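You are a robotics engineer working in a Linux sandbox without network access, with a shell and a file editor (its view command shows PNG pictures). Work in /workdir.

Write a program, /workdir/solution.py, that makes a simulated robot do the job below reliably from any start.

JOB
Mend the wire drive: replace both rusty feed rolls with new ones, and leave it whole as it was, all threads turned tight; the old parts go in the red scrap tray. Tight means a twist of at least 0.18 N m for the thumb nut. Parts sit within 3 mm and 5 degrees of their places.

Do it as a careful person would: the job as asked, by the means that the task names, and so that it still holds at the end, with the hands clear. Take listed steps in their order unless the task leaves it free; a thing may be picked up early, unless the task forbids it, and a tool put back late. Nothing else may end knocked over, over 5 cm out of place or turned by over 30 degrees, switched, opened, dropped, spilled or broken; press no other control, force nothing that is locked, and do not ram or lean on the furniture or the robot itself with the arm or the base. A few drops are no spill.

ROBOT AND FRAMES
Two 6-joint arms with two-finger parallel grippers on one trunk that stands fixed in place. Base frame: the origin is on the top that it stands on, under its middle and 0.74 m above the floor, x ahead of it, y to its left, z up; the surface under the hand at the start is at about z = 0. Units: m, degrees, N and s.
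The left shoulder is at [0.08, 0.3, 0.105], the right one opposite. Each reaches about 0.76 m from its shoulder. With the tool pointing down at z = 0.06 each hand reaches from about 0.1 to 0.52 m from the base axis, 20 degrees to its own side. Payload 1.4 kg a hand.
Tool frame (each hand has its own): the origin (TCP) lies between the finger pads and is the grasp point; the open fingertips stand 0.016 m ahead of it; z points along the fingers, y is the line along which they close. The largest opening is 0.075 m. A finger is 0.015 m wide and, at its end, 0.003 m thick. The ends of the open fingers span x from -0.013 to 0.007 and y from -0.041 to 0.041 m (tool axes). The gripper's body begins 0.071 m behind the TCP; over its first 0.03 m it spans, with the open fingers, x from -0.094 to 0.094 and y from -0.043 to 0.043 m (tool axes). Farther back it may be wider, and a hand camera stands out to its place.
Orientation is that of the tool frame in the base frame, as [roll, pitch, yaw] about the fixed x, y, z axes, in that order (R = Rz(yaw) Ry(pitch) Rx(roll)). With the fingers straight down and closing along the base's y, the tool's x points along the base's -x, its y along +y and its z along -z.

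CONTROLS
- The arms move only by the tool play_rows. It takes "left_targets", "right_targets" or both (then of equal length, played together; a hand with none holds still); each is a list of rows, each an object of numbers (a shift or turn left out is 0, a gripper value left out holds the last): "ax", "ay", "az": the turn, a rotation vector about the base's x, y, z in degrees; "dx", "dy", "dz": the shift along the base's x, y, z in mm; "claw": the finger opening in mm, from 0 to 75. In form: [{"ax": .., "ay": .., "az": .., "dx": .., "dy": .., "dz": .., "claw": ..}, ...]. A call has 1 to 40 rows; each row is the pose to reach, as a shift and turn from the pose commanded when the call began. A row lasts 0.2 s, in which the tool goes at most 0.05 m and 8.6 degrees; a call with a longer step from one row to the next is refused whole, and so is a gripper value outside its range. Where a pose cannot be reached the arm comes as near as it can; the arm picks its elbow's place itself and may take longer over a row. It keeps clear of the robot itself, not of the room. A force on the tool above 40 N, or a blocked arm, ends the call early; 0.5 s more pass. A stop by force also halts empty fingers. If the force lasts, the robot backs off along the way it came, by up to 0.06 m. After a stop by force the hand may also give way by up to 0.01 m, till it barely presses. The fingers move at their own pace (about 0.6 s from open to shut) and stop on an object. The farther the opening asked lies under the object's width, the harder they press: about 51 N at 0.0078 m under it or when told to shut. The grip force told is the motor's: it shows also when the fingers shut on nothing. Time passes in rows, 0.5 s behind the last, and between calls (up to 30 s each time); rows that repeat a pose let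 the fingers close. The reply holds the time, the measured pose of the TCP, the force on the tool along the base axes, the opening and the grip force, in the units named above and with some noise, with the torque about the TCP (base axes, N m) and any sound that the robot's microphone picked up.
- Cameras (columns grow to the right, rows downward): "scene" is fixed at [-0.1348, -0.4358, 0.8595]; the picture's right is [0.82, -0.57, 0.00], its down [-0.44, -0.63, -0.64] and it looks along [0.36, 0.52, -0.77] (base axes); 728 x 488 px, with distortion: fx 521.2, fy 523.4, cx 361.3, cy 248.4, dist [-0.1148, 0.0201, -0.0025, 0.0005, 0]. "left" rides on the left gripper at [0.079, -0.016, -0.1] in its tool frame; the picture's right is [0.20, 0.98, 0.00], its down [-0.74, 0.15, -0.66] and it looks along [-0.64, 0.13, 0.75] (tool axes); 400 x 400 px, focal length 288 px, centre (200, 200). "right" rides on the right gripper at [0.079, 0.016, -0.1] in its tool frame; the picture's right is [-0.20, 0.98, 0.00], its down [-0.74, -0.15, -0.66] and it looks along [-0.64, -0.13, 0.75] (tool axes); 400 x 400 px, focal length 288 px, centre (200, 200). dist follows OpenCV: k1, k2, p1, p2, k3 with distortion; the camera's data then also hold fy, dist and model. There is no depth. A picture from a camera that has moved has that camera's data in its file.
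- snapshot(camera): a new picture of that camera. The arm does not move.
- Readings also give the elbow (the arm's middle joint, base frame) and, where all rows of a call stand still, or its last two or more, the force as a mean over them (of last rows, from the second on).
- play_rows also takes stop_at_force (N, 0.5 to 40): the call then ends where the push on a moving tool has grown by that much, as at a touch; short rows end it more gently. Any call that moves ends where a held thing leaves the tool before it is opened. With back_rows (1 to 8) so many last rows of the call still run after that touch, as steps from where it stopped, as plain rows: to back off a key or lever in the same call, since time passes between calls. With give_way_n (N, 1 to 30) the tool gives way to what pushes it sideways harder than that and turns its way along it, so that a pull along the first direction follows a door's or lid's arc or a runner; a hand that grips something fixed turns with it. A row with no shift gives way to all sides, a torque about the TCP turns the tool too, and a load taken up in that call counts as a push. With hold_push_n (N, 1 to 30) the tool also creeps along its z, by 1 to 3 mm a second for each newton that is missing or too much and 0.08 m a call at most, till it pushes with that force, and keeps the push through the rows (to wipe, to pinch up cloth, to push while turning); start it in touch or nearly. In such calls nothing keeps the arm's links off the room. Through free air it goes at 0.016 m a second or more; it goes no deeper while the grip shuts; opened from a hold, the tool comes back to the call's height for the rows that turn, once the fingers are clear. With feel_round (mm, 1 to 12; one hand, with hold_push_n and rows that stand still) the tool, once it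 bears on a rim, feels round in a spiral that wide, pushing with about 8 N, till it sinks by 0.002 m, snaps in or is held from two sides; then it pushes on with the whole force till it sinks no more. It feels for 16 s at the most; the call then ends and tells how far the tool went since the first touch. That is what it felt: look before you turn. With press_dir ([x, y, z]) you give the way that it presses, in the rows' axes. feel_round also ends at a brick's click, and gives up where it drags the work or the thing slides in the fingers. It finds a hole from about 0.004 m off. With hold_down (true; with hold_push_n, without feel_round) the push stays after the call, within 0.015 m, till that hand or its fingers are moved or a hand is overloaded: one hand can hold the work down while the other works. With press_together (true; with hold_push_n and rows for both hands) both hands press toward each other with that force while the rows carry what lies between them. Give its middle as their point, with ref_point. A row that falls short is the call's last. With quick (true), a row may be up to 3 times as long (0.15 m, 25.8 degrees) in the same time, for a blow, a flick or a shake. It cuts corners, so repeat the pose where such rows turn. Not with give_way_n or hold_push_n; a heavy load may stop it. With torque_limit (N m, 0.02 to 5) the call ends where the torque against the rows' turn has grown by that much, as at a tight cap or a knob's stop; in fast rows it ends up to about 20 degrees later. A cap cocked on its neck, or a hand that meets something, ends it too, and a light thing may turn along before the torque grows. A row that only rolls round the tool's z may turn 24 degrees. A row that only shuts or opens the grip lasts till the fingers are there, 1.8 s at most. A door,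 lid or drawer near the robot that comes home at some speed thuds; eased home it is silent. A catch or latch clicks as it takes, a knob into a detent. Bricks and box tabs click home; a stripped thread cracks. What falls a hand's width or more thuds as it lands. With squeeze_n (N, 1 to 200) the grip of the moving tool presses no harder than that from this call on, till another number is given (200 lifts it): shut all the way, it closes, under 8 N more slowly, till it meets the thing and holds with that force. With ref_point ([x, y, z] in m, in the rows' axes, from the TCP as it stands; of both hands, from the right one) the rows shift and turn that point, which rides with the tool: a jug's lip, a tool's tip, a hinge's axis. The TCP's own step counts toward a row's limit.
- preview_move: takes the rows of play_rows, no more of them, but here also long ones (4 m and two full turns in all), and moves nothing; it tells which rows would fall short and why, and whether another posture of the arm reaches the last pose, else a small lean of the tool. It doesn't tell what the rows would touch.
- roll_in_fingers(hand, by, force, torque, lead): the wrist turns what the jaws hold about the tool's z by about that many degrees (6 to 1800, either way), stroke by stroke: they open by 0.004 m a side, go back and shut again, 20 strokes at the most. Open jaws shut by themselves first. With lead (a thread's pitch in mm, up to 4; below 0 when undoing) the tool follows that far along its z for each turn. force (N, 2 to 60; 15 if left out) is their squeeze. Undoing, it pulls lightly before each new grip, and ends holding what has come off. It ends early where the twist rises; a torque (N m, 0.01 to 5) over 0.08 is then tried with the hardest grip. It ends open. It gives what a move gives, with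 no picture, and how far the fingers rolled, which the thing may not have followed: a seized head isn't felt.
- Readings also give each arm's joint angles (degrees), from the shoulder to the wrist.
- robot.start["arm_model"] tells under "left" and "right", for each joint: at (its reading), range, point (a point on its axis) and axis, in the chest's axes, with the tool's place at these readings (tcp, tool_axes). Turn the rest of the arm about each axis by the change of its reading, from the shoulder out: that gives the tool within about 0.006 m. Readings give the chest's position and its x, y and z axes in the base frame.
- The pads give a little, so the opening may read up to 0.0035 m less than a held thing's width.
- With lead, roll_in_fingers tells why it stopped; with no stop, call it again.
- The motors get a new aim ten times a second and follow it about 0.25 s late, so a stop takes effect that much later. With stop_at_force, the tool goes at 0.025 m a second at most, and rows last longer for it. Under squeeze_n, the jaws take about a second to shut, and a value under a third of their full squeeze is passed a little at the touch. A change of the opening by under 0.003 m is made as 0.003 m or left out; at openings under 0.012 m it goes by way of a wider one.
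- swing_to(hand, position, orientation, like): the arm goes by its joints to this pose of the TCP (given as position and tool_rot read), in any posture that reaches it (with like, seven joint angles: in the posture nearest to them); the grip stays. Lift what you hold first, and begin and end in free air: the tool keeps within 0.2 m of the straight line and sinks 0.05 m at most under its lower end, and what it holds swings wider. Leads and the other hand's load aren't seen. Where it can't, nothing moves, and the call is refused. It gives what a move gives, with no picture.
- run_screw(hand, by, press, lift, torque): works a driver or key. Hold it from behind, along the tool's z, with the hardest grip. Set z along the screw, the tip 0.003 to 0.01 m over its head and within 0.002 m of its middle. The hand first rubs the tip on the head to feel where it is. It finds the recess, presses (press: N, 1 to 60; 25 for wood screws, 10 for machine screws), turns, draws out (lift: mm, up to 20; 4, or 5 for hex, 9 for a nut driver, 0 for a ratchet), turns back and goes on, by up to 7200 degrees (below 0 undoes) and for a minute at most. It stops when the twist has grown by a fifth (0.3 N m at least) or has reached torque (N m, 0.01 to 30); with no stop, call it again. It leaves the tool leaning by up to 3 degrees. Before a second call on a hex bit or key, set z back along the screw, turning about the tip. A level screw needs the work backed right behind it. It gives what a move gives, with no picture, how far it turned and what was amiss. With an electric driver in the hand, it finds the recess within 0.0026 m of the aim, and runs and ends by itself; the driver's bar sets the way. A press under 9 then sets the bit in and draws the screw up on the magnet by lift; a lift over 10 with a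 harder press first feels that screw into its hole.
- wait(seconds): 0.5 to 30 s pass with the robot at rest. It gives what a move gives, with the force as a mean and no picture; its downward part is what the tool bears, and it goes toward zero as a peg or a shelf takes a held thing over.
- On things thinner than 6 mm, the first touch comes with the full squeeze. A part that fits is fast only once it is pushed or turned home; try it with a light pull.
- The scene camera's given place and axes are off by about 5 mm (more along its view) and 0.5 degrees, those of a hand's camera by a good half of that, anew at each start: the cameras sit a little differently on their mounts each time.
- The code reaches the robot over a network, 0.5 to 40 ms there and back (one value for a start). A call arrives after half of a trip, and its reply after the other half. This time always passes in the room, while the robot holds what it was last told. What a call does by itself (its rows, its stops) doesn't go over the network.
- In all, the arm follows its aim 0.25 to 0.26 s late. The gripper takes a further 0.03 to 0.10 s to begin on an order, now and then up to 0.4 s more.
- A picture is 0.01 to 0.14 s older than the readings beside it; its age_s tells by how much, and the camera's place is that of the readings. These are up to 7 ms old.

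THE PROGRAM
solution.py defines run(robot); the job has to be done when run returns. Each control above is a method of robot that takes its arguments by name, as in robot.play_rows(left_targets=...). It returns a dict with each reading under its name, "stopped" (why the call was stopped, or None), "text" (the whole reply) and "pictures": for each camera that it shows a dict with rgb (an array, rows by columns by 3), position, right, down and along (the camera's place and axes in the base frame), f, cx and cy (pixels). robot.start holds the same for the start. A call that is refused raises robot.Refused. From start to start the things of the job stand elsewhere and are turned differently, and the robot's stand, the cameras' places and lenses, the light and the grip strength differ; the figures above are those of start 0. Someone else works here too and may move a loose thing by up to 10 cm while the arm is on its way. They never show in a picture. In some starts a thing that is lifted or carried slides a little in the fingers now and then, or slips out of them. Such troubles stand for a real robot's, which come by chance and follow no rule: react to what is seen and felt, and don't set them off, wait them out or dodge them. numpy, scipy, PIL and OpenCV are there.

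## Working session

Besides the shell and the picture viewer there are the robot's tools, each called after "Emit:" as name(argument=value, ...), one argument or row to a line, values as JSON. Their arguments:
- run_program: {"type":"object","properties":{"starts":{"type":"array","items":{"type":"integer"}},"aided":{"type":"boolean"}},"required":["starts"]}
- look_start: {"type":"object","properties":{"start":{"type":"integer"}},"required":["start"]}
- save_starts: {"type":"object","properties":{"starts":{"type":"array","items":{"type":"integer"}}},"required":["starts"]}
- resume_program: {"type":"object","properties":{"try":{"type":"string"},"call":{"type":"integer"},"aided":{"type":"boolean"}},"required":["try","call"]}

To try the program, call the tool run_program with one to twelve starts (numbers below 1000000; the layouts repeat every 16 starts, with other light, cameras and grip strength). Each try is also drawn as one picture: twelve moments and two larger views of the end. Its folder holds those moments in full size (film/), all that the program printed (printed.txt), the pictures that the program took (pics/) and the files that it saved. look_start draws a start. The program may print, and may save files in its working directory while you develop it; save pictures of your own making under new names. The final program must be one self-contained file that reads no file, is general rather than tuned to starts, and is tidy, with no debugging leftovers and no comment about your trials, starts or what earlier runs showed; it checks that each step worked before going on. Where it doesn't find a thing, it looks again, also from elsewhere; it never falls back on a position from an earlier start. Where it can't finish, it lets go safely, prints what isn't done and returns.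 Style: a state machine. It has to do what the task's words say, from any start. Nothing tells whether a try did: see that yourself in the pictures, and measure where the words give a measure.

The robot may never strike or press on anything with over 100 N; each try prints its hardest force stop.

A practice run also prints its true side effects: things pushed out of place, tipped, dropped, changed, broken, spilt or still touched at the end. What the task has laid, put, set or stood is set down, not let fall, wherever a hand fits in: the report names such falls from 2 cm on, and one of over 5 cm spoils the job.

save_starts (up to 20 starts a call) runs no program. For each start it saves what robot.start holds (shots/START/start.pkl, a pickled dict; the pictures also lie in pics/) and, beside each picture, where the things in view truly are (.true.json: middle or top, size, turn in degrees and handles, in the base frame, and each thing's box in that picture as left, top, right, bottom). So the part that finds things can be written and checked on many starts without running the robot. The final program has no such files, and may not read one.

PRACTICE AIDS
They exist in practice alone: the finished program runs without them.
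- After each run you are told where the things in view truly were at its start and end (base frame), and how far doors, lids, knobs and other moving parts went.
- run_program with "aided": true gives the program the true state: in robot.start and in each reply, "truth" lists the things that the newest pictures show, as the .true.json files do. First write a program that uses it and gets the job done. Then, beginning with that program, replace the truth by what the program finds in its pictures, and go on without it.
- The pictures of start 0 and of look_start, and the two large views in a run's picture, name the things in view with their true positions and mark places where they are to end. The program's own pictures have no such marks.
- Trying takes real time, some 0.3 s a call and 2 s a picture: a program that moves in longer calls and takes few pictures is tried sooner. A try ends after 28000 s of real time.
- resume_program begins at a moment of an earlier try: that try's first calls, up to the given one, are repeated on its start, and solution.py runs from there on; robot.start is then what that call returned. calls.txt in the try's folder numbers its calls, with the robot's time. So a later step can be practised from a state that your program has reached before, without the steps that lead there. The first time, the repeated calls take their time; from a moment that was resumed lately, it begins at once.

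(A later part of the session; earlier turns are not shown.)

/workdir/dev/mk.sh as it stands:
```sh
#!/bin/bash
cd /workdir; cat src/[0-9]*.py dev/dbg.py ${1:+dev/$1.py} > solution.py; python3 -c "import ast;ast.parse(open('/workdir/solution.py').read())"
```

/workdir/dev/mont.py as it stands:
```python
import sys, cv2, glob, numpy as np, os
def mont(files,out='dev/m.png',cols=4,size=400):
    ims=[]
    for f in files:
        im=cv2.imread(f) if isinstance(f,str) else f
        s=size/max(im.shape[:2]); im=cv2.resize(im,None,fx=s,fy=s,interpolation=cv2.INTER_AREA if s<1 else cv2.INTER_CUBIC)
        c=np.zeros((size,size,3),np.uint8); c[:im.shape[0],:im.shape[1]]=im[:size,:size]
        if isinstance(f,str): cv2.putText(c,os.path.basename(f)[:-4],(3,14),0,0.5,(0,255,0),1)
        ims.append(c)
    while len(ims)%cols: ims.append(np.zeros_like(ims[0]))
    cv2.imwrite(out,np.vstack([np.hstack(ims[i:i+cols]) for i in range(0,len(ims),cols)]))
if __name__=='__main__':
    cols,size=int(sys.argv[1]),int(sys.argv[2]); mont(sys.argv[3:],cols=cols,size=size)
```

View /workdir/dev/m.png

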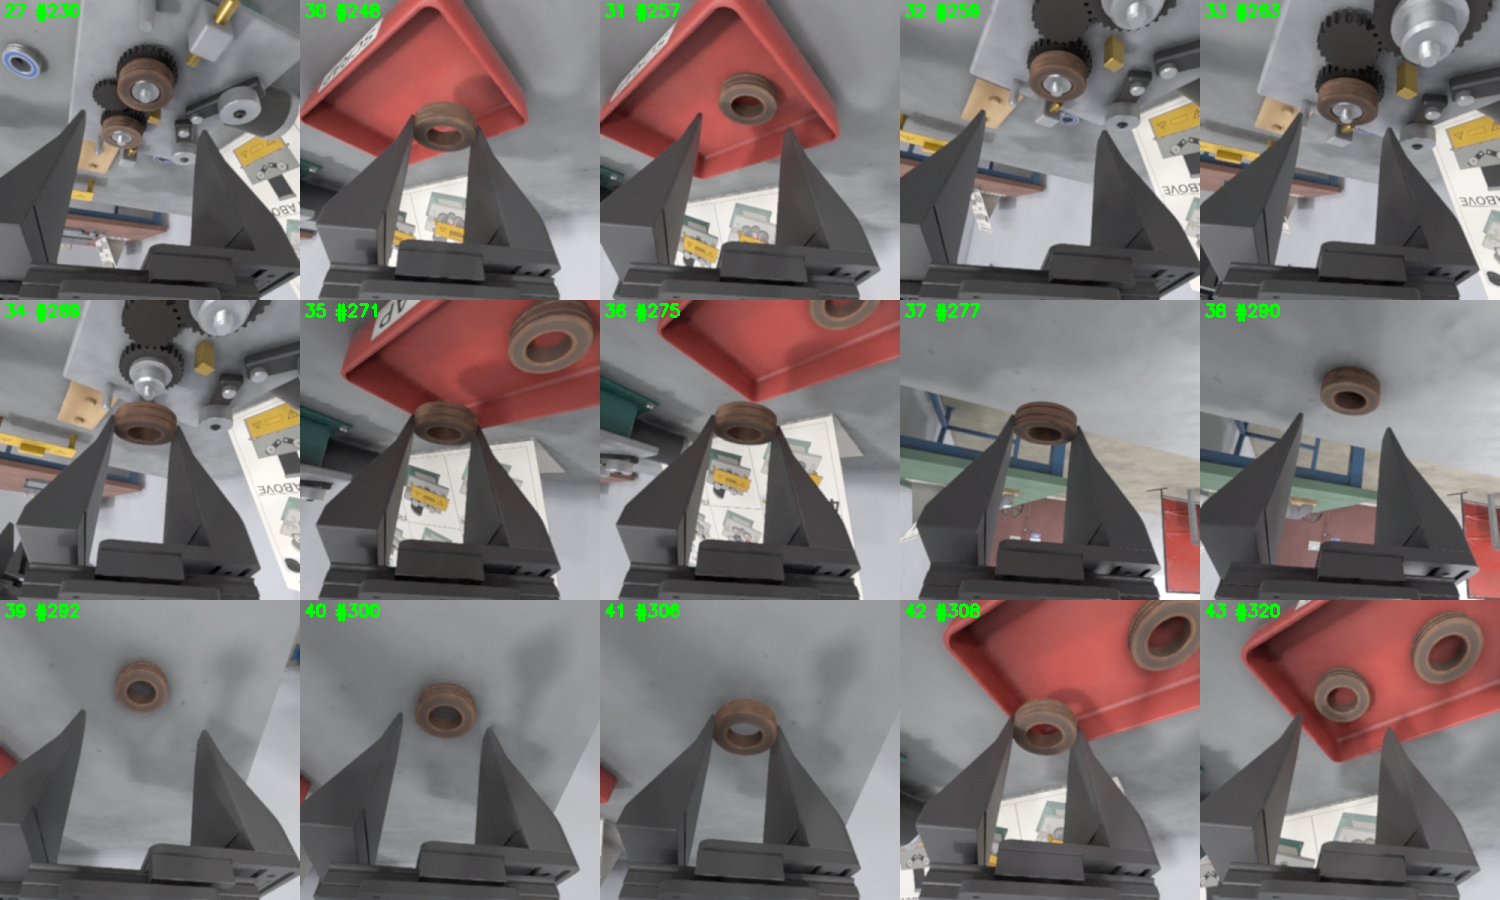

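```bash
cd /workdir; dev/mk.sh; cat dev/g.sh dev/ctx.sh
```

```text
#!/bin/bash
# g.sh RUN [pattern] [n]
grep "STATE\|TROUBLE\|grip for\|recognise\|park\|drag\|INJECT [rgtn]${2:+\|$2}" /workdir/runs/$1/notes.txt | sed 's/np.float64//g; s/array//g; s/  */ /g; s/\([0-9]\.[0-9][0-9]\)[0-9]*/\1/g; s/ | .* at / at /; s/ cpu=.*//' | grep -v "inf None" | cut -c1-130 | head -${3:-30}
#!/bin/bash
# ctx.sh RUN from to [m] : notes (and moves) between two call numbers
d=/workdir/runs/$1; (awk -v a=$2 -v b=$3 '{k=substr($1,2)+0} k>=a && k<=b' $d/notes.txt | grep -v "${5:-zzzz}"; [ "$4" = m ] && awk -v a=$2 -v b=$3 '{k=substr($1,2)+0} k>=a && k<=b' $d/moves.txt | sed 's/ rows to / /; s/ M \[.*//') | sort -s -t'#' -k2,2n | sed 's/  */ /g; s/\[ /[/g' | cut -c1-170
```

Emit:
run_program(
  starts=[330,329,332,333,334,335,336,337,338,339,340,341],
  aided=true,
)

```text
start 330: the program ran to its end; ended at 942 s after 628 calls; force stops 0; side effects: none; picture: runs/060_start330/film.png
truly, at the start (base frame, m): new feed roll middle [0.183, -0.173, 0.006], turned -104.0 degrees; new feed roll middle [0.427, -0.313, 0.006], turned 27.0 degrees; roll guard middle [0.288, -0.1, 0.111], turned -90.0 degrees; scrap top [0.37, 0.2, 0.004], turned -90.0 degrees; red scrap tray middle [0.37, 0.2, 0.015], turned -90.0 degrees; peg board middle [0.3, -0.37, 0.01], turned -90.0 degrees; leaflet middle [0.617, -0.047, 0.133], turned -93.0 degrees
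truly, at the end (base frame, m): roll guard middle [0.288, -0.1, 0.111], turned -90.0 degrees; rusty feed roll middle [0.376, 0.231, 0.01], turned -61.0 degrees; rusty feed roll middle [0.375, 0.166, 0.01], turned -61.0 degrees; scrap top [0.37, 0.2, 0.004], turned -90.0 degrees; peg board middle [0.3, -0.37, 0.01], turned -90.0 degrees; red scrap tray middle [0.37, 0.2, 0.015], turned -90.0 degrees
done: rusty rolls in the tray, 2 of 2
done: new rolls on their shafts, 2 of 2
done: thumb nuts tight, 2 of 2
done: guard clicked home, 1 of 1

start 329: the program ran to its end; ended at 1330 s after 781 calls; force stops 0; side effects: none; picture: runs/060_start329/film.png
truly, at the start (base frame, m): new feed roll middle [0.363, -0.272, 0.006], turned 119.0 degrees; new feed roll middle [0.242, -0.208, 0.018], turned 42.0 degrees; roll guard middle [0.288, -0.05, 0.111], turned -90.0 degrees; scrap top [0.37, 0.25, 0.004], turned -90.0 degrees; red scrap tray middle [0.37, 0.25, 0.015], turned -90.0 degrees; peg board middle [0.189, -0.23, 0.01], turned -124.0 degrees; leaflet middle [0.642, -0.156, 0.133], turned -87.0 degrees
truly, at the end (base frame, m): roll guard middle [0.288, -0.05, 0.111], turned -90.0 degrees; rusty feed roll middle [0.369, 0.28, 0.01], turned -60.0 degrees; rusty feed roll middle [0.373, 0.216, 0.01], turned -82.0 degrees; scrap top [0.37, 0.25, 0.004], turned -90.0 degrees; red scrap tray middle [0.37, 0.25, 0.015], turned -90.0 degrees; peg board middle [0.185, -0.235, 0.01], turned -125.0 degrees
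GUARD_OFF: stopped in row 6 (right hand): the held thing left the tool; the commanded pose is now the measured one
NUT_OFF: stopped in row 17 (right hand): the held thing left the tool; the commanded pose is now the measured one
done: rusty rolls in the tray, 2 of 2
done: new rolls on their shafts, 2 of 2
done: thumb nuts tight, 2 of 2
done: guard clicked home, 1 of 1

start 332: the program ran to its end; ended at 1040 s after 669 calls; force stops 0; side effects: none; picture: runs/060_start332/film.png
truly, at the start (base frame, m): new feed roll middle [0.221, -0.29, 0.006], turned 75.0 degrees; new feed roll middle [0.285, -0.234, 0.006], turned 87.0 degrees; roll guard middle [0.288, -0.1, 0.111], turned -90.0 degrees; rusty feed roll middle [0.304, -0.067, 0.096], turned -90.0 degrees; rusty feed roll middle [0.304, -0.133, 0.096], turned -90.0 degrees; scrap top [0.37, 0.2, 0.004], turned -90.0 degrees; red scrap tray middle [0.37, 0.2, 0.015], turned -90.0 degrees; peg board middle [0.3, -0.37, 0.01], turned -90.0 degrees; leaflet middle [0.656, -0.046, 0.133], turned -91.0 degrees
truly, at the end (base frame, m): new feed roll middle [0.304, -0.067, 0.096], turned -135.0 degrees; new feed roll middle [0.304, -0.133, 0.096], turned 69.0 degrees; roll guard middle [0.288, -0.1, 0.111], turned -90.0 degrees; rusty feed roll middle [0.37, 0.231, 0.01], turned -70.0 degrees; rusty feed roll middle [0.375, 0.167, 0.01], turned -66.0 degrees; scrap top [0.37, 0.2, 0.004], turned -90.0 degrees; peg board middle [0.3, -0.37, 0.01], turned -90.0 degrees; red scrap tray middle [0.37, 0.2, 0.015], turned -90.0 degrees
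NUT_OFF: the spot for the thumb nut is not free
ROLL_ON: the new roll is not where it was
done: rusty rolls in the tray, 2 of 2
done: new rolls on their shafts, 2 of 2
done: thumb nuts tight, 2 of 2
done: guard clicked home, 1 of 1

start 333: the program ran to its end; ended at 998 s after 658 calls; force stops 0; side effects: none; picture: runs/060_start333/film.png
truly, at the start (base frame, m): new feed roll middle [0.357, -0.3, 0.018], turned -49.0 degrees; new feed roll middle [0.393, -0.416, 0.006], turned -117.0 degrees; roll guard middle [0.288, -0.1, 0.111], turned -90.0 degrees; rusty feed roll middle [0.304, -0.067, 0.096], turned -90.0 degrees; rusty feed roll middle [0.304, -0.133, 0.096], turned -90.0 degrees; scrap top [0.37, 0.2, 0.004], turned -90.0 degrees; peg board middle [0.322, -0.291, 0.01], turned -130.0 degrees; red scrap tray middle [0.37, 0.2, 0.015], turned -90.0 degrees; leaflet middle [0.629, -0.021, 0.133], turned -88.0 degrees
truly, at the end (base frame, m): new feed roll middle [0.304, -0.067, 0.096], turned -75.0 degrees; new feed roll middle [0.304, -0.133, 0.096], turned -27.0 degrees; roll guard middle [0.288, -0.1, 0.111], turned -90.0 degrees; rusty feed roll middle [0.37, 0.232, 0.01], turned -69.0 degrees; rusty feed roll middle [0.375, 0.172, 0.01], turned -69.0 degrees; scrap top [0.37, 0.2, 0.004], turned -90.0 degrees; peg board middle [0.322, -0.291, 0.01], turned -130.0 degrees; red scrap tray middle [0.37, 0.2, 0.015], turned -90.0 degrees
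done: rusty rolls in the tray, 2 of 2
done: new rolls on their shafts, 2 of 2
done: thumb nuts tight, 2 of 2
done: guard clicked home, 1 of 1

start 334: the program ran to its end; ended at 981 s after 656 calls; force stops 0; side effects: none; picture: runs/060_start334/film.png
truly, at the start (base frame, m): new feed roll middle [0.185, -0.064, 0.006], turned -102.0 degrees; roll guard middle [0.288, 0.0, 0.111], turned -90.0 degrees; scrap top [0.37, 0.3, 0.004], turned -90.0 degrees; red scrap tray middle [0.37, 0.3, 0.015], turned -90.0 degrees; peg board middle [0.3, -0.27, 0.01], turned -90.0 degrees; leaflet middle [0.622, -0.102, 0.133], turned -83.0 degrees
truly, at the end (base frame, m): new feed roll middle [0.304, 0.033, 0.096], turned 111.0 degrees; roll guard middle [0.288, 0.0, 0.111], turned -90.0 degrees; rusty feed roll middle [0.371, 0.327, 0.01], turned 79.0 degrees; rusty feed roll middle [0.368, 0.271, 0.01], turned 24.0 degrees; scrap top [0.37, 0.3, 0.004], turned -90.0 degrees; red scrap tray middle [0.37, 0.3, 0.015], turned -90.0 degrees; peg board middle [0.3, -0.27, 0.01], turned -90.0 degrees
done: rusty rolls in the tray, 2 of 2
done: new rolls on their shafts, 2 of 2
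done: thumb nuts tight, 2 of 2
done: guard clicked home, 1 of 1

start 335: the program ran to its end; ended at 1140 s after 742 calls; force stops 0; side effects: none; picture: runs/060_start335/film.png
truly, at the start (base frame, m): new feed roll middle [0.418, -0.259, 0.006], turned -73.0 degrees; new feed roll middle [0.118, -0.153, 0.006], turned -52.0 degrees; roll guard middle [0.288, 0.0, 0.111], turned -90.0 degrees; scrap top [0.37, 0.3, 0.004], turned -90.0 degrees; red scrap tray middle [0.37, 0.3, 0.015], turned -90.0 degrees; peg board middle [0.3, -0.27, 0.01], turned -90.0 degrees; leaflet middle [0.66, -0.102, 0.133], turned -90.0 degrees
truly, at the end (base frame, m): roll guard middle [0.288, 0.0, 0.111], turned -90.0 degrees; rusty feed roll middle [0.37, 0.331, 0.01], turned 19.0 degrees; rusty feed roll middle [0.369, 0.27, 0.01], turned 31.0 degrees; scrap top [0.37, 0.3, 0.004], turned -90.0 degrees; red scrap tray middle [0.37, 0.3, 0.015], turned -90.0 degrees; peg board middle [0.3, -0.27, 0.01], turned -90.0 degrees
SCRAP_ROLL: stopped in row 5 (left hand): the held thing left the tool; the commanded pose is now the measured one
NUT_ON: the thumb nut is not where it was
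done: rusty rolls in the tray, 2 of 2
done: new rolls on their shafts, 2 of 2
done: thumb nuts tight, 2 of 2
done: guard clicked home, 1 of 1

start 336: the program ran to its end; ended at 1087 s after 735 calls; force stops 0; side effects: none; picture: runs/060_start336/film.png
truly, at the start (base frame, m): new feed roll middle [0.147, -0.223, 0.006], turned -41.0 degrees; new feed roll middle [0.163, -0.049, 0.006], turned 6.0 degrees; roll guard middle [0.238, 0.0, 0.111], turned -90.0 degrees; scrap top [0.32, 0.3, 0.004], turned -90.0 degrees; red scrap tray middle [0.32, 0.3, 0.015], turned -90.0 degrees; peg board middle [0.25, -0.27, 0.01], turned -90.0 degrees; leaflet middle [0.625, 0.11, 0.133], turned -100.0 degrees
truly, at the end (base frame, m): roll guard middle [0.238, 0.0, 0.111], turned -90.0 degrees; rusty feed roll middle [0.322, 0.328, 0.01], turned -14.0 degrees; rusty feed roll middle [0.324, 0.27, 0.01], turned -19.0 degrees; scrap top [0.32, 0.3, 0.004], turned -90.0 degrees; red scrap tray middle [0.32, 0.3, 0.015], turned -90.0 degrees; peg board middle [0.25, -0.27, 0.01], turned -90.0 degrees
ROLL_ON: the new roll can't be made out beside its seat
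NUT_ON: the thumb nut is not where it was
done: rusty rolls in the tray, 2 of 2
done: new rolls on their shafts, 2 of 2
done: thumb nuts tight, 2 of 2
done: guard clicked home, 1 of 1

start 337: the program ran to its end; ended at 974 s after 635 calls; force stops 0; side effects: none; picture: runs/060_start337/film.png
truly, at the start (base frame, m): new feed roll middle [0.433, -0.29, 0.006], turned 124.0 degrees; new feed roll middle [0.286, -0.463, 0.006], turned -33.0 degrees; roll guard middle [0.288, -0.05, 0.111], turned -90.0 degrees; scrap top [0.37, 0.25, 0.004], turned -90.0 degrees; red scrap tray middle [0.37, 0.25, 0.015], turned -90.0 degrees; peg board middle [0.3, -0.32, 0.01], turned -90.0 degrees; leaflet middle [0.67, -0.036, 0.133], turned -96.0 degrees
truly, at the end (base frame, m): roll guard middle [0.288, -0.05, 0.111], turned -90.0 degrees; rusty feed roll middle [0.37, 0.292, 0.01], turned 70.0 degrees; rusty feed roll middle [0.372, 0.221, 0.01], turned -74.0 degrees; scrap top [0.37, 0.25, 0.004], turned -90.0 degrees; peg board middle [0.299, -0.319, 0.01], turned -91.0 degrees; red scrap tray middle [0.37, 0.25, 0.015], turned -90.0 degrees
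done: rusty rolls in the tray, 2 of 2
done: new rolls on their shafts, 2 of 2
done: thumb nuts tight, 2 of 2
done: guard clicked home, 1 of 1

start 338: the program ran to its end; ended at 1125 s after 699 calls; force stops 0; side effects: none; picture: runs/060_start338/film.png
truly, at the start (base frame, m): new feed roll middle [0.278, -0.081, 0.013], turned -5.0 degrees; new feed roll middle [0.101, 0.072, 0.006], turned 56.0 degrees; roll guard middle [0.188, 0.05, 0.111], turned -90.0 degrees; rusty feed roll middle [0.204, 0.083, 0.096], turned -90.0 degrees; rusty feed roll middle [0.204, 0.017, 0.096], turned -90.0 degrees; scrap top [0.27, 0.35, 0.004], turned -90.0 degrees; red scrap tray middle [0.27, 0.35, 0.015], turned -90.0 degrees; peg board middle [0.278, -0.174, 0.01], turned -67.0 degrees; leaflet middle [0.554, 0.157, 0.133], turned -88.0 degrees
truly, at the end (base frame, m): new feed roll middle [0.204, 0.017, 0.096], turned -125.0 degrees; new feed roll middle [0.204, 0.083, 0.096], turned -19.0 degrees; roll guard middle [0.188, 0.05, 0.111], turned -90.0 degrees; rusty feed roll middle [0.269, 0.389, 0.01], turned 60.0 degrees; rusty feed roll middle [0.268, 0.32, 0.01], turned -1.0 degrees; scrap top [0.27, 0.35, 0.004], turned -90.0 degrees; red scrap tray middle [0.27, 0.35, 0.015], turned -90.0 degrees; peg board middle [0.282, -0.173, 0.01], turned -69.0 degrees
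done: rusty rolls in the tray, 2 of 2
done: new rolls on their shafts, 2 of 2
done: thumb nuts tight, 2 of 2
done: guard clicked home, 1 of 1

start 339: the program ran to its end; ended at 1030 s after 680 calls; force stops 0; side effects: none; picture: runs/060_start339/film.png
truly, at the start (base frame, m): new feed roll middle [0.427, -0.239, 0.006], turned 134.0 degrees; new feed roll middle [0.227, -0.132, 0.006], turned -162.0 degrees; roll guard middle [0.288, 0.0, 0.111], turned -90.0 degrees; scrap top [0.37, 0.3, 0.004], turned -90.0 degrees; red scrap tray middle [0.37, 0.3, 0.015], turned -90.0 degrees; peg board middle [0.3, -0.27, 0.01], turned -90.0 degrees; leaflet middle [0.628, 0.013, 0.133], turned -105.0 degrees
truly, at the end (base frame, m): roll guard middle [0.288, 0.0, 0.111], turned -90.0 degrees; rusty feed roll middle [0.37, 0.336, 0.01], turned 46.0 degrees; rusty feed roll middle [0.37, 0.271, 0.01], turned 34.0 degrees; scrap top [0.37, 0.3, 0.004], turned -90.0 degrees; red scrap tray middle [0.37, 0.3, 0.015], turned -90.0 degrees; peg board middle [0.3, -0.27, 0.01], turned -90.0 degrees
ROLL_ON: the new roll is not where it was
done: rusty rolls in the tray, 2 of 2
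done: new rolls on their shafts, 2 of 2
done: thumb nuts tight, 2 of 2
done: guard clicked home, 1 of 1

start 340: the program ran to its end; ended at 1020 s after 668 calls; force stops 0; side effects: none; picture: runs/060_start340/film.png
truly, at the start (base frame, m): new feed roll middle [0.213, -0.101, 0.006], turned 35.0 degrees; new feed roll middle [0.172, -0.007, 0.006], turned 85.0 degrees; roll guard middle [0.238, 0.05, 0.111], turned -90.0 degrees; scrap top [0.32, 0.35, 0.004], turned -90.0 degrees; red scrap tray middle [0.32, 0.35, 0.015], turned -90.0 degrees; peg board middle [0.25, -0.22, 0.01], turned -90.0 degrees; leaflet middle [0.55, -0.02, 0.133], turned -99.0 degrees
truly, at the end (base frame, m): roll guard middle [0.238, 0.05, 0.111], turned -90.0 degrees; rusty feed roll middle [0.319, 0.319, 0.01], turned 30.0 degrees; rusty feed roll middle [0.321, 0.379, 0.01], turned 60.0 degrees; scrap top [0.32, 0.35, 0.004], turned -90.0 degrees; red scrap tray middle [0.32, 0.35, 0.015], turned -90.0 degrees
ROLL_ON: the new roll is not where it was
done: rusty rolls in the tray, 2 of 2
done: new rolls on their shafts, 2 of 2
done: thumb nuts tight, 2 of 2
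done: guard clicked home, 1 of 1

start 341: the program ran to its end; ended at 1160 s after 700 calls; force stops 0; side effects: none; picture: runs/060_start341/film.png
truly, at the start (base frame, m): new feed roll middle [0.274, -0.376, 0.006], turned -124.0 degrees; new feed roll middle [0.457, -0.363, 0.014], turned -132.0 degrees; roll guard middle [0.288, -0.1, 0.111], turned -90.0 degrees; rusty feed roll middle [0.304, -0.067, 0.096], turned -90.0 degrees; rusty feed roll middle [0.304, -0.133, 0.096], turned -90.0 degrees; scrap top [0.37, 0.2, 0.004], turned -90.0 degrees; peg board middle [0.409, -0.344, 0.01], turned -83.0 degrees; red scrap tray middle [0.37, 0.2, 0.015], turned -90.0 degrees; leaflet middle [0.609, 0.008, 0.133], turned -72.0 degrees
truly, at the end (base frame, m): new feed roll middle [0.304, -0.133, 0.096], turned -15.0 degrees; new feed roll middle [0.304, -0.067, 0.096], turned -67.0 degrees; roll guard middle [0.288, -0.1, 0.111], turned -90.0 degrees; rusty feed roll middle [0.371, 0.169, 0.01], turned -74.0 degrees; rusty feed roll middle [0.37, 0.234, 0.01], turned 31.0 degrees; scrap top [0.37, 0.2, 0.004], turned -90.0 degrees; peg board middle [0.409, -0.344, 0.01], turned -83.0 degrees; red scrap tray middle [0.37, 0.2, 0.015], turned -90.0 degrees
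done: rusty rolls in the tray, 2 of 2
done: new rolls on their shafts, 2 of 2
done: thumb nuts tight, 2 of 2
done: guard clicked home, 1 of 1
```

```bash
cd /workdir; cp dev/solution_clean_059.py solution.py; for s in 330 337 338 339 329; do echo == $s; grep -E "locate scrap|STATE SCRAP|set down at" runs/060_start$s/notes.txt | sed 's/  */ /g' | cut -c1-150 | head -24; done; grep -n "def against_truth" -A14 dev/dbg.py
```

```text
== 330
#24 locate scrap tray 0.74 115 at [376.3 199.6 1.7] tilt 1 err [ 6.3 -0.4 -13.3] t0
#50 set down at [ 241.2 -540.5 2.5]
#143 set down at [160. -19.5 2.6]
#232 set down at [200.9 60.3 4.2]
#236 STATE SCRAP_ROLL t=400 cpu=40
#253 locate scrap tray 0.61 115 at [376.7 192.6 3.9] tilt 3 err [ 6.7 -7.4 -11.1] t0
#259 set down at [378.2 221.8 -3.9]
#263 locate scrap tray 0.61 132 at [375. 191.4 5.7] tilt 3 err [ 5. -8.6 -9.3] t0
#263 STATE SCRAP_ROLL t=441 cpu=48
#277 locate scrap tray 0.46 44 at [373.1 203.5 12.5] tilt 1 err [ 3.1 3.5 -2.5] t0
#283 set down at [377.4 160.1 -2.7]
#287 locate scrap tray 0.70 116 at [393.9 179.3 -0.8] tilt 1 err [ 23.9 -20.7 -15.8] t0
#376 locate scrap tray 0.76 56 at [383.7 200.6 13.8] tilt 0 err [13.7 0.6 -1.2] t0
#609 locate scrap tray 0.72 66 at [386.7 204.4 9.4] tilt 0 err [16.7 4.4 -5.6] t0
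#627 locate scrap tray 0.69 106 at [374.4 198. 10. ] tilt 1 err [ 4.4 -2. -5. ] t0
== 337
#24 locate scrap tray 0.73 105 at [361. 254.4 6.7] tilt 1 err [-9. 4.4 -8.3] t0
#55 set down at [ 322.2 -298.9 10.4]
#140 locate scrap tray 0.73 40 at [370.8 265. 15.9] tilt 0 err [ 0.8 15. 0.9] t0
#149 set down at [139.7 -0.3 0.6]
#234 set down at [ 159.5 -540.3 -0.3]
#238 STATE SCRAP_ROLL t=403 cpu=40
#253 locate scrap tray 0.71 83 at [362.8 271.3 11.5] tilt 1 err [-7.2 21.3 -3.5] t0
#261 set down at [362.9 301.3 -0.3]
#265 locate scrap tray 0.68 87 at [362.8 271.3 11.7] tilt 1 err [-7.2 21.3 -3.3] t0
#265 STATE SCRAP_ROLL t=442 cpu=46
#282 locate scrap tray 0.64 85 at [372.4 256.4 8.8] tilt 3 err [ 2.4 6.4 -6.2] t0
#290 set down at [371.1 225.4 -0.2]
#294 locate scrap tray 0.69 103 at [371.4 256.3 9.9] tilt 3 err [ 1.4 6.3 -5.1] t0
#610 locate scrap tray 0.67 61 at [373.9 258.4 10.6] tilt 1 err [ 3.9 8.4 -4.4] t0
#613 locate scrap tray 0.67 60 at [376.9 266.5 6.7] tilt 0 err [ 6.9 16.5 -8.3] t0
#634 locate scrap tray 0.81 121 at [365.3 257.8 13.7] tilt 1 err [-4.7 7.8 -1.3] t0
== 338
#48 locate scrap tray 0.55 39 at [284.6 345.3 4.5] tilt 2 err [ 14.6 -4.7 -10.5] t0
#50 locate scrap tray 0.80 114 at [277.2 342.6 12.9] tilt 1 err [ 7.2 -7.4 -2.1] t0
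#72 set down at [240.7 541.5 1.2]
#175 set down at [399.5 459.9 -3.8]
#265 locate scrap tray 0.68 60 at [282.7 350.9 8.2] tilt 3 err [12.7 0.9 -6.8] t0
#272 set down at [279.2 220.6 -3. ]
#276 STATE SCRAP_ROLL t=541 cpu=59
#292 locate scrap tray 0.67 81 at [277.2 356.4 11.4] tilt 1 err [ 7.2 6.4 -3.6] t0
#299 set down at [278. 386.3 -0.6]
#303 locate scrap tray 0.61 80 at [277.4 356.5 11.4] tilt 0 err [ 7.4 6.5 -3.6] t0
#303 STATE SCRAP_ROLL t=582 cpu=66
#320 locate scrap tray 0.61 113 at [278.8 344.6 11.4] tilt 2 err [ 8.8 -5.4 -3.6] t0
#327 set down at [278.6 315.5 -1.4]
#331 locate scrap tray 0.54 99 at [279.1 344.5 11.5] tilt 2 err [ 9.1 -5.5 -3.5] t0
#425 locate scrap tray 0.69 69 at [279.8 346.6 11.6] tilt 3 err [ 9.8 -3.4 -3.4] t0
#436 locate scrap tray 0.68 65 at [280.1 346.6 12.4] tilt 2 err [10.1 -3.4 -2.6] t0
#698 locate scrap tray 0.46 70 at [272.5 362.7 12.8] tilt 0 err [ 2.5 12.7 -2.2] t0
== 339
#13 locate scrap tray 0.10 5 at [403.9 234.9 9.2] tilt 0 err [ 33.9 -65.1 -5.8] t0
#18 locate scrap tray 0.04 2 at [402.4 223.7 13.6] tilt 0 err [ 32.4 -76.3 -1.4] t0
#24 locate scrap tray 0.71 98 at [356.7 301.2 6.1] tilt 2 err [-13.3 1.2 -8.9] t0
#59 set down at [259.8 519.8 -6.1]
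#149 set down at [159.8 59.7 2.2]
#247 set down at [ 240.4 -500.2 0.3]
#251 STATE SCRAP_ROLL t=425 cpu=43
#266 locate scrap tray 0.56 76 at [350.4 301.7 9.2] tilt 0 err [-19.6 1.7 -5.8] t0
#272 set down at [351. 332. -2.]
#276 locate scrap tray 0.80 103 at [349.9 295.5 11. ] tilt 1 err [-20.1 -4.5 -4. ] t0
#276 STATE SCRAP_ROLL t=464 cpu=50
#290 locate scrap tray 0.73 200 at [355.5 299.6 9.9] tilt 1 err [-14.5 -0.4 -5.1] t0
#296 set down at [355.8 269.9 -0.9]
#300 locate scrap tray 0.72 151 at [355.1 298.9 11.3] tilt 1 err [-14.9 -1.1 -3.7] t0
#679 locate scrap tray 0.79 102 at [357.7 297.3 10. ] tilt 1 err [-12.3 -2.7 -5. ] t0
== 329
#18 locate scrap tray 0.02 1 at [416.8 199.1 16.8] tilt 0 err [ 46.8 -50.9 1.8] t0
#24 locate scrap tray 0.75 97 at [365.8 263.8 9.4] tilt 2 err [-4.2 13.8 -5.6] t0
#83 set down at [ 322.9 -445.7 4. ]
#179 locate scrap tray 0.76 44 at [372.8 270.4 12.4] tilt 1 err [ 2.8 20.4 -2.6] t0
#188 set down at [ 160.7 -539.9 1.2]
#281 STATE SCRAP_ROLL t=525 cpu=84
#299 locate scrap tray 0.62 117 at [369.1 258. 11.2] tilt 1 err [-0.9 8. -3.8] t0
#306 set down at [369. 287.9 -0.1]
#310 locate scrap tray 0.63 136 at [369.8 258.4 11.4] tilt 0 err [-0.2 8.4 -3.6] t0
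#310 STATE SCRAP_ROLL t=574 cpu=90
#323 locate scrap tray 0.71 83 at [375.1 253.3 8. ] tilt 1 err [ 5.1 3.3 -7. ] t0
#328 set down at [375.2 222.8 0.9]
#332 locate scrap tray 0.77 119 at [373.3 259.2 11.5] tilt 2 err [ 3.3 9.2 -3.5] t0
#760 locate scrap tray 0.71 66 at [380.2 267.6 8.2] tilt 1 err [10.2 17.6 -6.8] t0
#780 locate scrap tray 0.81 116 at [369.4 258.5 14.3] tilt 1 err [-0.6 8.5 -0.7] t0
13:def against_truth(cell,kind,T):
14-    c=apply(T,[0,0,kind.hull[:,2].max()/2]); s='at %s tilt %.0f'%(c*1e3,angle_between(T[:3,2],UP))
15-    ts=[t for t in SPY[0].truth if t['name']==NAMES[kind.name] and 'centre' in t]
16-    if ts:
17-        t=min(ts,key=lambda t:gap(t['centre'],c)); s+=' err %s t%d'%((c-t['centre'])*1e3,t['tilt'])
18-    return s
19-def nut_truth(arm):
20-    if SPY[0].truth:
21-        arm.picture(); note('nut truth',[(t['centre'][2],t['yaw']) for t in SPY[0].truth if t['name']=='thumb nut' and gap(t['centre'],arm.pose[:3,3])<0.03],'yaw %.0f'%arm.yaw_of(arm.pose))
22-class Spy:
23-    def __init__(s,robot):
24-        s.r=robot; s.start=robot.start; s.Refused=robot.Refused; s.last=robot.start; s.n=0; s.truth=robot.start.get('truth',[]); SPY[0]=s
25-    def __getstate__(s): return {'n':s.n}
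26-    def _c(s,name,**k):
27-        r=getattr(s.r,name)(**k); s.n+=1
```

```bash
cd /workdir; python3 dev/pic.py 060_start330 3 500 253:scrap 277:scrap 287:scrap && cp dev/m.png /tmp/m1.png && python3 dev/pic.py 060_start337 3 500 253:scrap 282:scrap 634:scrap && python3 -c "
import cv2,numpy as np
cv2.imwrite('/workdir/dev/m.png',np.vstack([cv2.imread('/tmp/m1.png'),cv2.imread('/workdir/dev/m.png')]))"
```

```text
(no output)
```

View /workdir/dev/m.png

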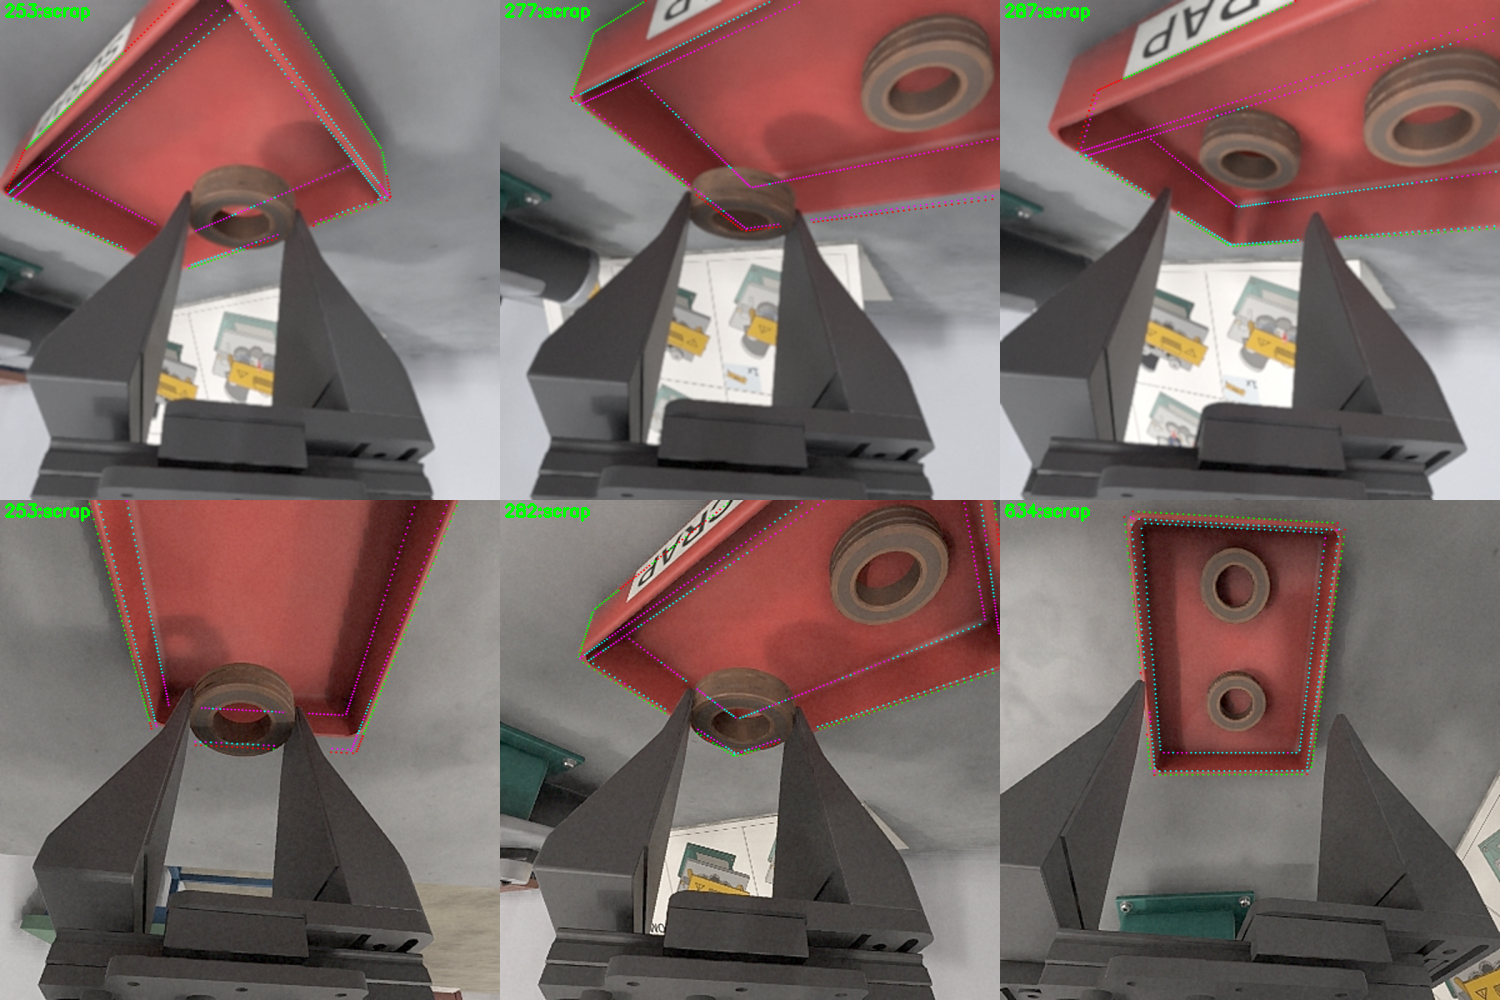

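```bash
cd /workdir; dev/ctx.sh 060_start337 0 62 - "lower z\|drive 0\|hover" | head -50; echo; dev/ctx.sh 060_start336 270 400 - "lower z\|hover\|lag\|left " | head -60
```

```text
#0 STATE PREPARE t=0 cpu=0
#0 STATE FIND_DRIVE t=0 cpu=1
#5 search guard [286.5 -44. 124.5] 1 364
#7 notice drive [287. -56.2 78. ] 0.77 335 other 0.55 290
#13 locate new roll 0.81 35 at [435.4 -281.9 3. ] tilt 0 err [2.4 8.1 -3. ] t0
#18 locate peg board 0.07 4 at [322.2 -266.5 21.8] tilt 0 err [22.2 53.5 11.8] t0
#20 STATE FIND_PARTS t=53 cpu=11
#22 search scrap tray [369. 245.2 18. ] 1 343
#24 locate scrap tray 0.73 105 at [361. 254.4 6.7] tilt 1 err [-9. 4.4 -8.3] t0
#24 STATE FIND_PARTS t=64 cpu=12
#26 search new roll [284.4 -472.6 12. ] 1 343
#28 locate new roll 0.82 58 at [288.6 -451. 1.3] tilt 0 err [2.6 12. -4.7] t0
#28 STATE GUARD_OFF t=73 cpu=13
#28 grip for guard 1.4932267179874892 ('right', 'rel lean 20', 'world lean 20', 'heading -1', 0.05)
#30 locate new roll 0.81 35 at [434.9 -283.7 0.3] tilt 0 err [1.9 6.3 -5.7] t0
#36 locate new roll 0.81 36 at [435. -285.5 -1. ] tilt 0 err [2. 4.5 -7. ] t0
#37 down lag [-0.5 1.6 -0. ]
#40 down lag then [0.3 -0.1 0.7]
#43 TXT ['heard: pop']
#43 lifted lag [-0.2 -0.6 1.2] 0.0495
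#44 grip 0.83 264 [0.2 -0.2 -0.1 -0.6 -0.5 0.1]
#44 park guard [320. -300. 0.] 33.053733183373474 tilt 0
#46 grip 0.82 262 [-0. -0.5 -0.3 -0.5 0. -0.1]
#46 locate peg board 0.09 3 at [307.2 -281.7 13.7] tilt 0 err [7.2 38.3 3.7] t0
#55 set down at [322.2 -298.9 10.4]
#59 locate guard 0.83 352 at [319.8 -296.3 37.6] tilt 5 err [-1.2 13.7 -2.4] t5
#59 locate new roll 0.80 44 at [436.5 -274.3 -0.4] tilt 0 err [3.5 15.7 -6.4] t0
#59 locate peg board 0.20 6 at [301.6 -298.7 14.8] tilt 0 err [2.6 20.3 4.8] t0
#59 STATE NUT_OFF t=117 cpu=24
#59 stroke right -100 100

#271 drive 0.72 310 jump [0.6 1.9 0.4 -0.3 0. -0.3]
#271 locate new roll 0.84 39 at [159.7 -49.5 1.3] tilt 0 err [-3.3 -0.5 -4.7] t0
#271 locate new roll 0.80 30 at [142.2 -226.5 2. ] tilt 0 err [-4.8 -3.5 -4. ] t0
#275 drive 0.71 298 jump [0.2 -0.5 0.2 0. -0. -0. ]
#275 locate new roll 0.84 39 at [159.8 -49.8 1.7] tilt 0 err [-3.2 -0.8 -4.3] t0
#275 locate new roll 0.84 38 at [142.2 -227.1 2.2] tilt 0 err [-4.8 -4.1 -3.8] t0
#282 grip 0.74 54 [-1.4 0.2 2.5 -0.1 -1.1 0.1]
#282 drive 0.74 258 jump [0.1 -0.4 0. 0. 0. 0.1]
#282 locate new roll 0.84 40 at [141.9 -227.8 0.8] tilt 0 err [-5.1 -4.8 -5.2] t0
#284 grip 0.82 59 [-0.2 0. 0.2 -0.3 -0.2 0.1]
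#284 locate thumb nut 0.83 46 at [319.7 179.7 2.9] tilt 0 err [-4.3 1.7 -6.1] t0
#284 locate rusty roll 0.72 60 at [318.6 331. 7.4] tilt 0 err [-3.4 3. -2.6] t0
#284 locate scrap tray 0.59 108 at [323.3 301.6 10.1] tilt 4 err [3.3 1.6 -4.9] t0
#289 set down at [322.2 272.5 -0.3]
#293 locate thumb nut 0.83 34 at [320. 179.7 2.7] tilt 0 err [-4. 1.7 -6.3] t0
#293 locate rusty roll 0.75 65 at [319. 331.3 7.4] tilt 1 err [-3. 3.3 -2.6] t0
#293 locate rusty roll 0.79 76 at [320.8 272.3 6.4] tilt 0 err [-3.2 2.3 -3.6] t0
#293 locate scrap tray 0.60 106 at [325.4 301.8 9.5] tilt 4 err [5.4 1.8 -5.5] t0
#293 STATE ROLL_ON t=470 cpu=54
#293 grip for new roll 5.842477921468493 ('right', 'rel lean 40', 'world lean 40', 'heading 22', 0.04)
#296 drive 0.59 93 jump [0. 0. 0. 0. 0. 0.]
#296 locate thumb nut 0.73 15 at [327.5 180.9 12.8] tilt 0 err [3.5 2.9 3.8] t0
#296 locate new roll 0.10 10 at [151.3 -24.7 -0.5] tilt 0 err [-11.7 24.3 -6.5] t0
#296 locate new roll 0.83 82 at [164.1 -44.6 7.4] tilt 1 err [1.1 4.4 1.4] t0
#303 drive 0.57 24 jump [0. -0. 0. -0. 0. 0.]
#303 locate thumb nut 0.73 17 at [324.4 180. 13.6] tilt 0 err [0.4 2. 4.6] t0
#303 locate new roll 0.77 87 at [163. -44.3 8.1] tilt 1 err [0. 4.7 2.1] t0
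#308 grip 0.59 62 [1.2 1. -1.6 -0.1 -0. 0.3]
#308 drive 0.36 23 jump [-0. -0. 0. -0. 0. -0.]
#308 locate thumb nut 0.67 16 at [324.2 180.4 14. ] tilt 0 err [0.2 2.4 5. ] t0
#310 grip 0.50 51 [0.3 0. -0.5 0. 0.1 -0. ]
#310 drive 0.65 211 jump [1.5 0.5 0.8 0.1 0.4 -0.8]
#310 locate rusty roll 0.71 7 at [314. 284.8 18.3] tilt 0 err [-10. 14.8 8.3] t0
#310 TROUBLE ROLL_ON the new roll can't be made out beside its seat
#310 STATE RECOVER t=504 cpu=63
#314 grip 0.44 44 [0.6 0.1 -0.7 0. 0.4 0. ]
#314 drive 0.67 138 jump [-0.1 0. -0.7 0. -0. -0. ]
#314 locate rusty roll 0.60 13 at [313.9 299.1 24.6] tilt 0 err [-8.1 -28.9 14.6] t0
#314 STATE PUT_ASIDE t=510 cpu=64
#314 park new roll [400. -460. 0.] -60.369281611745656 tilt 0
#316 grip 0.53 52 [0.2 -0. -0.1 0. 0.5 -0. ]
#325 set down at [402.1 -461.6 -4.6]
#329 locate new roll 0.80 83 at [402.4 -463. -0. ] tilt 2 err [-6.6 -3. -6. ] t0
#329 STATE ROLL_ON t=531 cpu=67
#329 grip for new roll 3.726494333239236 ('right', 'rel lean 10', 'world lean 9', 'heading 20', 0.04)
#331 locate new roll 0.83 68 at [404.8 -458.6 -3.4] tilt 1 err [-4.2 1.4 -9.4] t0
#337 locate new roll 0.82 79 at [405.1 -457.1 -3. ] tilt 1 err [-3.9 2.9 -9. ] t0
#345 grip 0.80 71 [1.4 -0.7 -2.1 0.5 1.7 -0.3]
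#347 grip 0.70 71 [-0. 0. -0. -0.1 -0.2 0. ]
#347 drive 0.72 263 jump [0.7 0.4 1.5 0. 0.3 -0.1]
#347 locate rusty roll 0.57 8 at [326.2 272.4 8.2] tilt 0 err [2.2 2.4 -1.8] t0
#353 grip 0.75 72 [0.2 -0. -0.2 0.1 0.2 -0.1]
#353 drive 0.67 255 jump [0. -1.3 -0.1 0.2 -0.1 0.1]
#356 grip 0.75 71 [0.1 -0. -0.1 0. 0.2 -0. ]
#356 drive 0.67 250 jump [0.3 -0.8 0.1 0.1 0. 0.1]
#356 locate rusty roll 0.58 7 at [325.9 272. 8.3] tilt 0 err [1.9 2. -1.7] t0
#371 drive 0.71 310 jump [0. 0.1 -0.5 -0.1 -0.1 0. ]
#371 locate rusty roll 0.53 14 at [328.3 276.3 6.5] tilt 0 err [4.3 6.3 -3.5] t0
#371 STATE ROLL_ON t=577 cpu=74
#371 grip for new roll 10.232023399839923 ('right', 'rel lean 15', 'world lean 15', 'heading -9', 0.04)
```

```bash
cd /workdir; for d in runs/060_* runs/058_*; do echo -n "$d: board first "; grep -m1 -E "locate peg board 0\.[6-9]" $d/notes.txt | cut -d' ' -f1 | tr '\n' ' '; echo -n " park guard "; grep -m1 "park guard" $d/notes.txt | cut -c1-40; done
```

```text
runs/060_start329: board first #52  park guard #40 park guard [ 320. -460.    0.] -68.6
runs/060_start330: board first #16  park guard #42 park guard [ 240. -540.    0.] -88.2
runs/060_start332: board first #143  park guard #47 park guard [ 320. -460.    0.] -67.8
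runs/060_start333: board first #16  park guard #53 park guard [ 220. -520.    0.] -92.3
runs/060_start334: board first #53  park guard #38 park guard [260. 520.   0.] 84.09130
runs/060_start335: board first #7  park guard #40 park guard [260. 520.   0.] 84.78801
runs/060_start336: board first #16  park guard #38 park guard [220. 520.   0.] 88.23659
runs/060_start337: board first #241  park guard #44 park guard [ 320. -300.    0.] 33.05
runs/060_start338: board first #30  park guard #62 park guard [240. 540.   0.] 88.79653
runs/060_start339: board first #31  park guard #48 park guard [260. 520.   0.] 85.67446
runs/060_start340: board first #7  park guard #38 park guard [240. 540.   0.] 89.22723
runs/060_start341: board first #46  park guard #90 park guard [ 240. -540.    0.] -90.1
runs/058_start272: board first #16  park guard #35 park guard [260. 520.   0.] 82.56335
runs/058_start288: board first #16  park guard #36 park guard [220. 520.   0.] 88.33425
runs/058_start304: board first #16  park guard #38 park guard [260. 520.   0.] 82.10403
```

```bash
cd /workdir; cat dev/dbg.py | sed -n 1,12p; ls -la runs/060_start330/kept.pkl; ls dev/*.py | tr '\n' ' '; grep -l "FITS\|'fit'\|\"fit\"\|args" dev/t*.py | tail -5; sed -n 1,30p dev/lib.py
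```

```text
import pickle, os, time, glob, traceback
np.set_printoptions(precision=1,suppress=True,linewidth=200)
ROWS={}; KEPT=[]; SPY=[None]
def mmdeg(v): return np.array(v)*np.r_[[1e3]*3,[57.296]*3]
def note(*a):
    s='#%d '%SPY[0].n+' '.join(str(x) for x in a)
    with open('notes.txt','a') as f: f.write(s+'\n')
def keep(arm,picture,tag,solids,fit):
    KEPT.append(dict(n=SPY[0].n,side=arm.side,tag=tag,T=fit.T,info=fit.info,joints=arm.joints,ag=fit.agreement,count=fit.count,camera=arm.camera,mount=arm.mount,width=arm.width,held=arm.held and arm.held.kind.name,args=[[plain(s) for s in FITS[0][0]],FITS[0][1],FITS[0][2],[plain(s) for s in FITS[0][3]],FITS[0][4]]))
FITS=[]
def plain(s): return (s.is_box,s.frame,s.size,s.material,s.weight)
NAMES={'guard':'roll guard','rusty roll':'rusty feed roll','new roll':'new feed roll','thumb nut':'thumb nut','scrap tray':'red scrap tray','peg board':'peg board'}
-rw-r--r-- 1 agent agent 774913 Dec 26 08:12 runs/060_start330/kept.pkl
dev/a.py dev/b.py dev/ba.py dev/base.py dev/c.py dev/cam.py dev/chk.py dev/crop.py dev/d.py dev/dbg.py dev/dry.py dev/e1.py dev/e2.py dev/e3.py dev/e4.py dev/e5.py dev/e6.py dev/e7.py dev/e8.py dev/ed.py dev/f1.py dev/final.py dev/fing.py dev/g1.py dev/kin.py dev/lib.py dev/mc.py dev/mc2.py dev/model0.py dev/mont.py dev/off.py dev/ortho.py dev/p1.py dev/p2.py dev/pic.py dev/r1.py dev/r2.py dev/r3.py dev/rows.py dev/seq.py dev/shots.py dev/solution_clean_033.py dev/solution_clean_054.py dev/solution_clean_057.py dev/solution_clean_059.py dev/t1.py dev/t10.py dev/t11.py dev/t12.py dev/t13.py dev/t14.py dev/t15.py dev/t16.py dev/t17.py dev/t18.py dev/t19.py dev/t2.py dev/t20.py dev/t21.py dev/t22.py dev/t23.py dev/t24.py dev/t25.py dev/t3.py dev/t30.py dev/t31.py dev/t32.py dev/t33.py dev/t34.py dev/t35.py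 dev/t4.py dev/t40.py dev/t41.py dev/t42.py dev/t43.py dev/t5.py dev/t6.py dev/t7.py dev/t8.py dev/t9.py dev/tri.py dev/w1.py dev/w2.py dev/w3.py dev/w4.py dev/w5.py dev/w6.py dev/x1.py dev/x10.py dev/x11.py dev/x12.py dev/x2.py dev/x3.py dev/x4.py dev/x5.py dev/x6.py dev/x7.py dev/x8.py dev/x9.py dev/t11.py
import pickle,sys,glob,time,os
for f in sorted(glob.glob('/workdir/src/[0-4]*.py')): exec(compile(open(f).read(),f,'exec'))
np.set_printoptions(precision=2,suppress=True,linewidth=200)
exec(open('/workdir/dev/mont.py').read().split("if __name__")[0])
def reading(r,side): return pose(r[side+'_position'],Rotation.from_euler('xyz',r[side+'_tool_rot'],degrees=True).as_matrix())
def shots(run):
    L=pickle.load(open(f'/workdir/runs/{run}/log.pkl','rb')); out=[]
    for tag,r,k in L:
        if 'left_position' in r: last=r
        if tag=='snap' and k['side']!='scene': out.append((k['side'],r,last))
    return out
def mmdeg(v): return np.array(v)*np.r_[[1e3]*3,[57.296]*3]
def bgr(pic,s=2): return cv2.resize(pic.rgb[...,::-1].astype(np.uint8),None,fx=s,fy=s,interpolation=cv2.INTER_CUBIC)
def overlay(pic,solids,T,hiding=(),s=2,e=None):
    im=bgr(pic,s); im=(255*(im/255.)**0.7).astype(np.uint8)
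    if e is None: e=find_edges(pic,placed(solids,T),hiding,4)
    if e is None: return im
    sure=e.match(pic,e.points,1.0)[1]
    for u,q,a in zip(e.pixels,sure,e.alike):
        cv2.circle(im,tuple(np.round(((u+0.5)*s-0.5)*4).astype(int)),4,((0,255,0) if q>0.5 else (0,0,255)) if not a else ((255,255,0) if q>0.5 else (255,0,255)),-1,cv2.LINE_AA,2)
    return im
```

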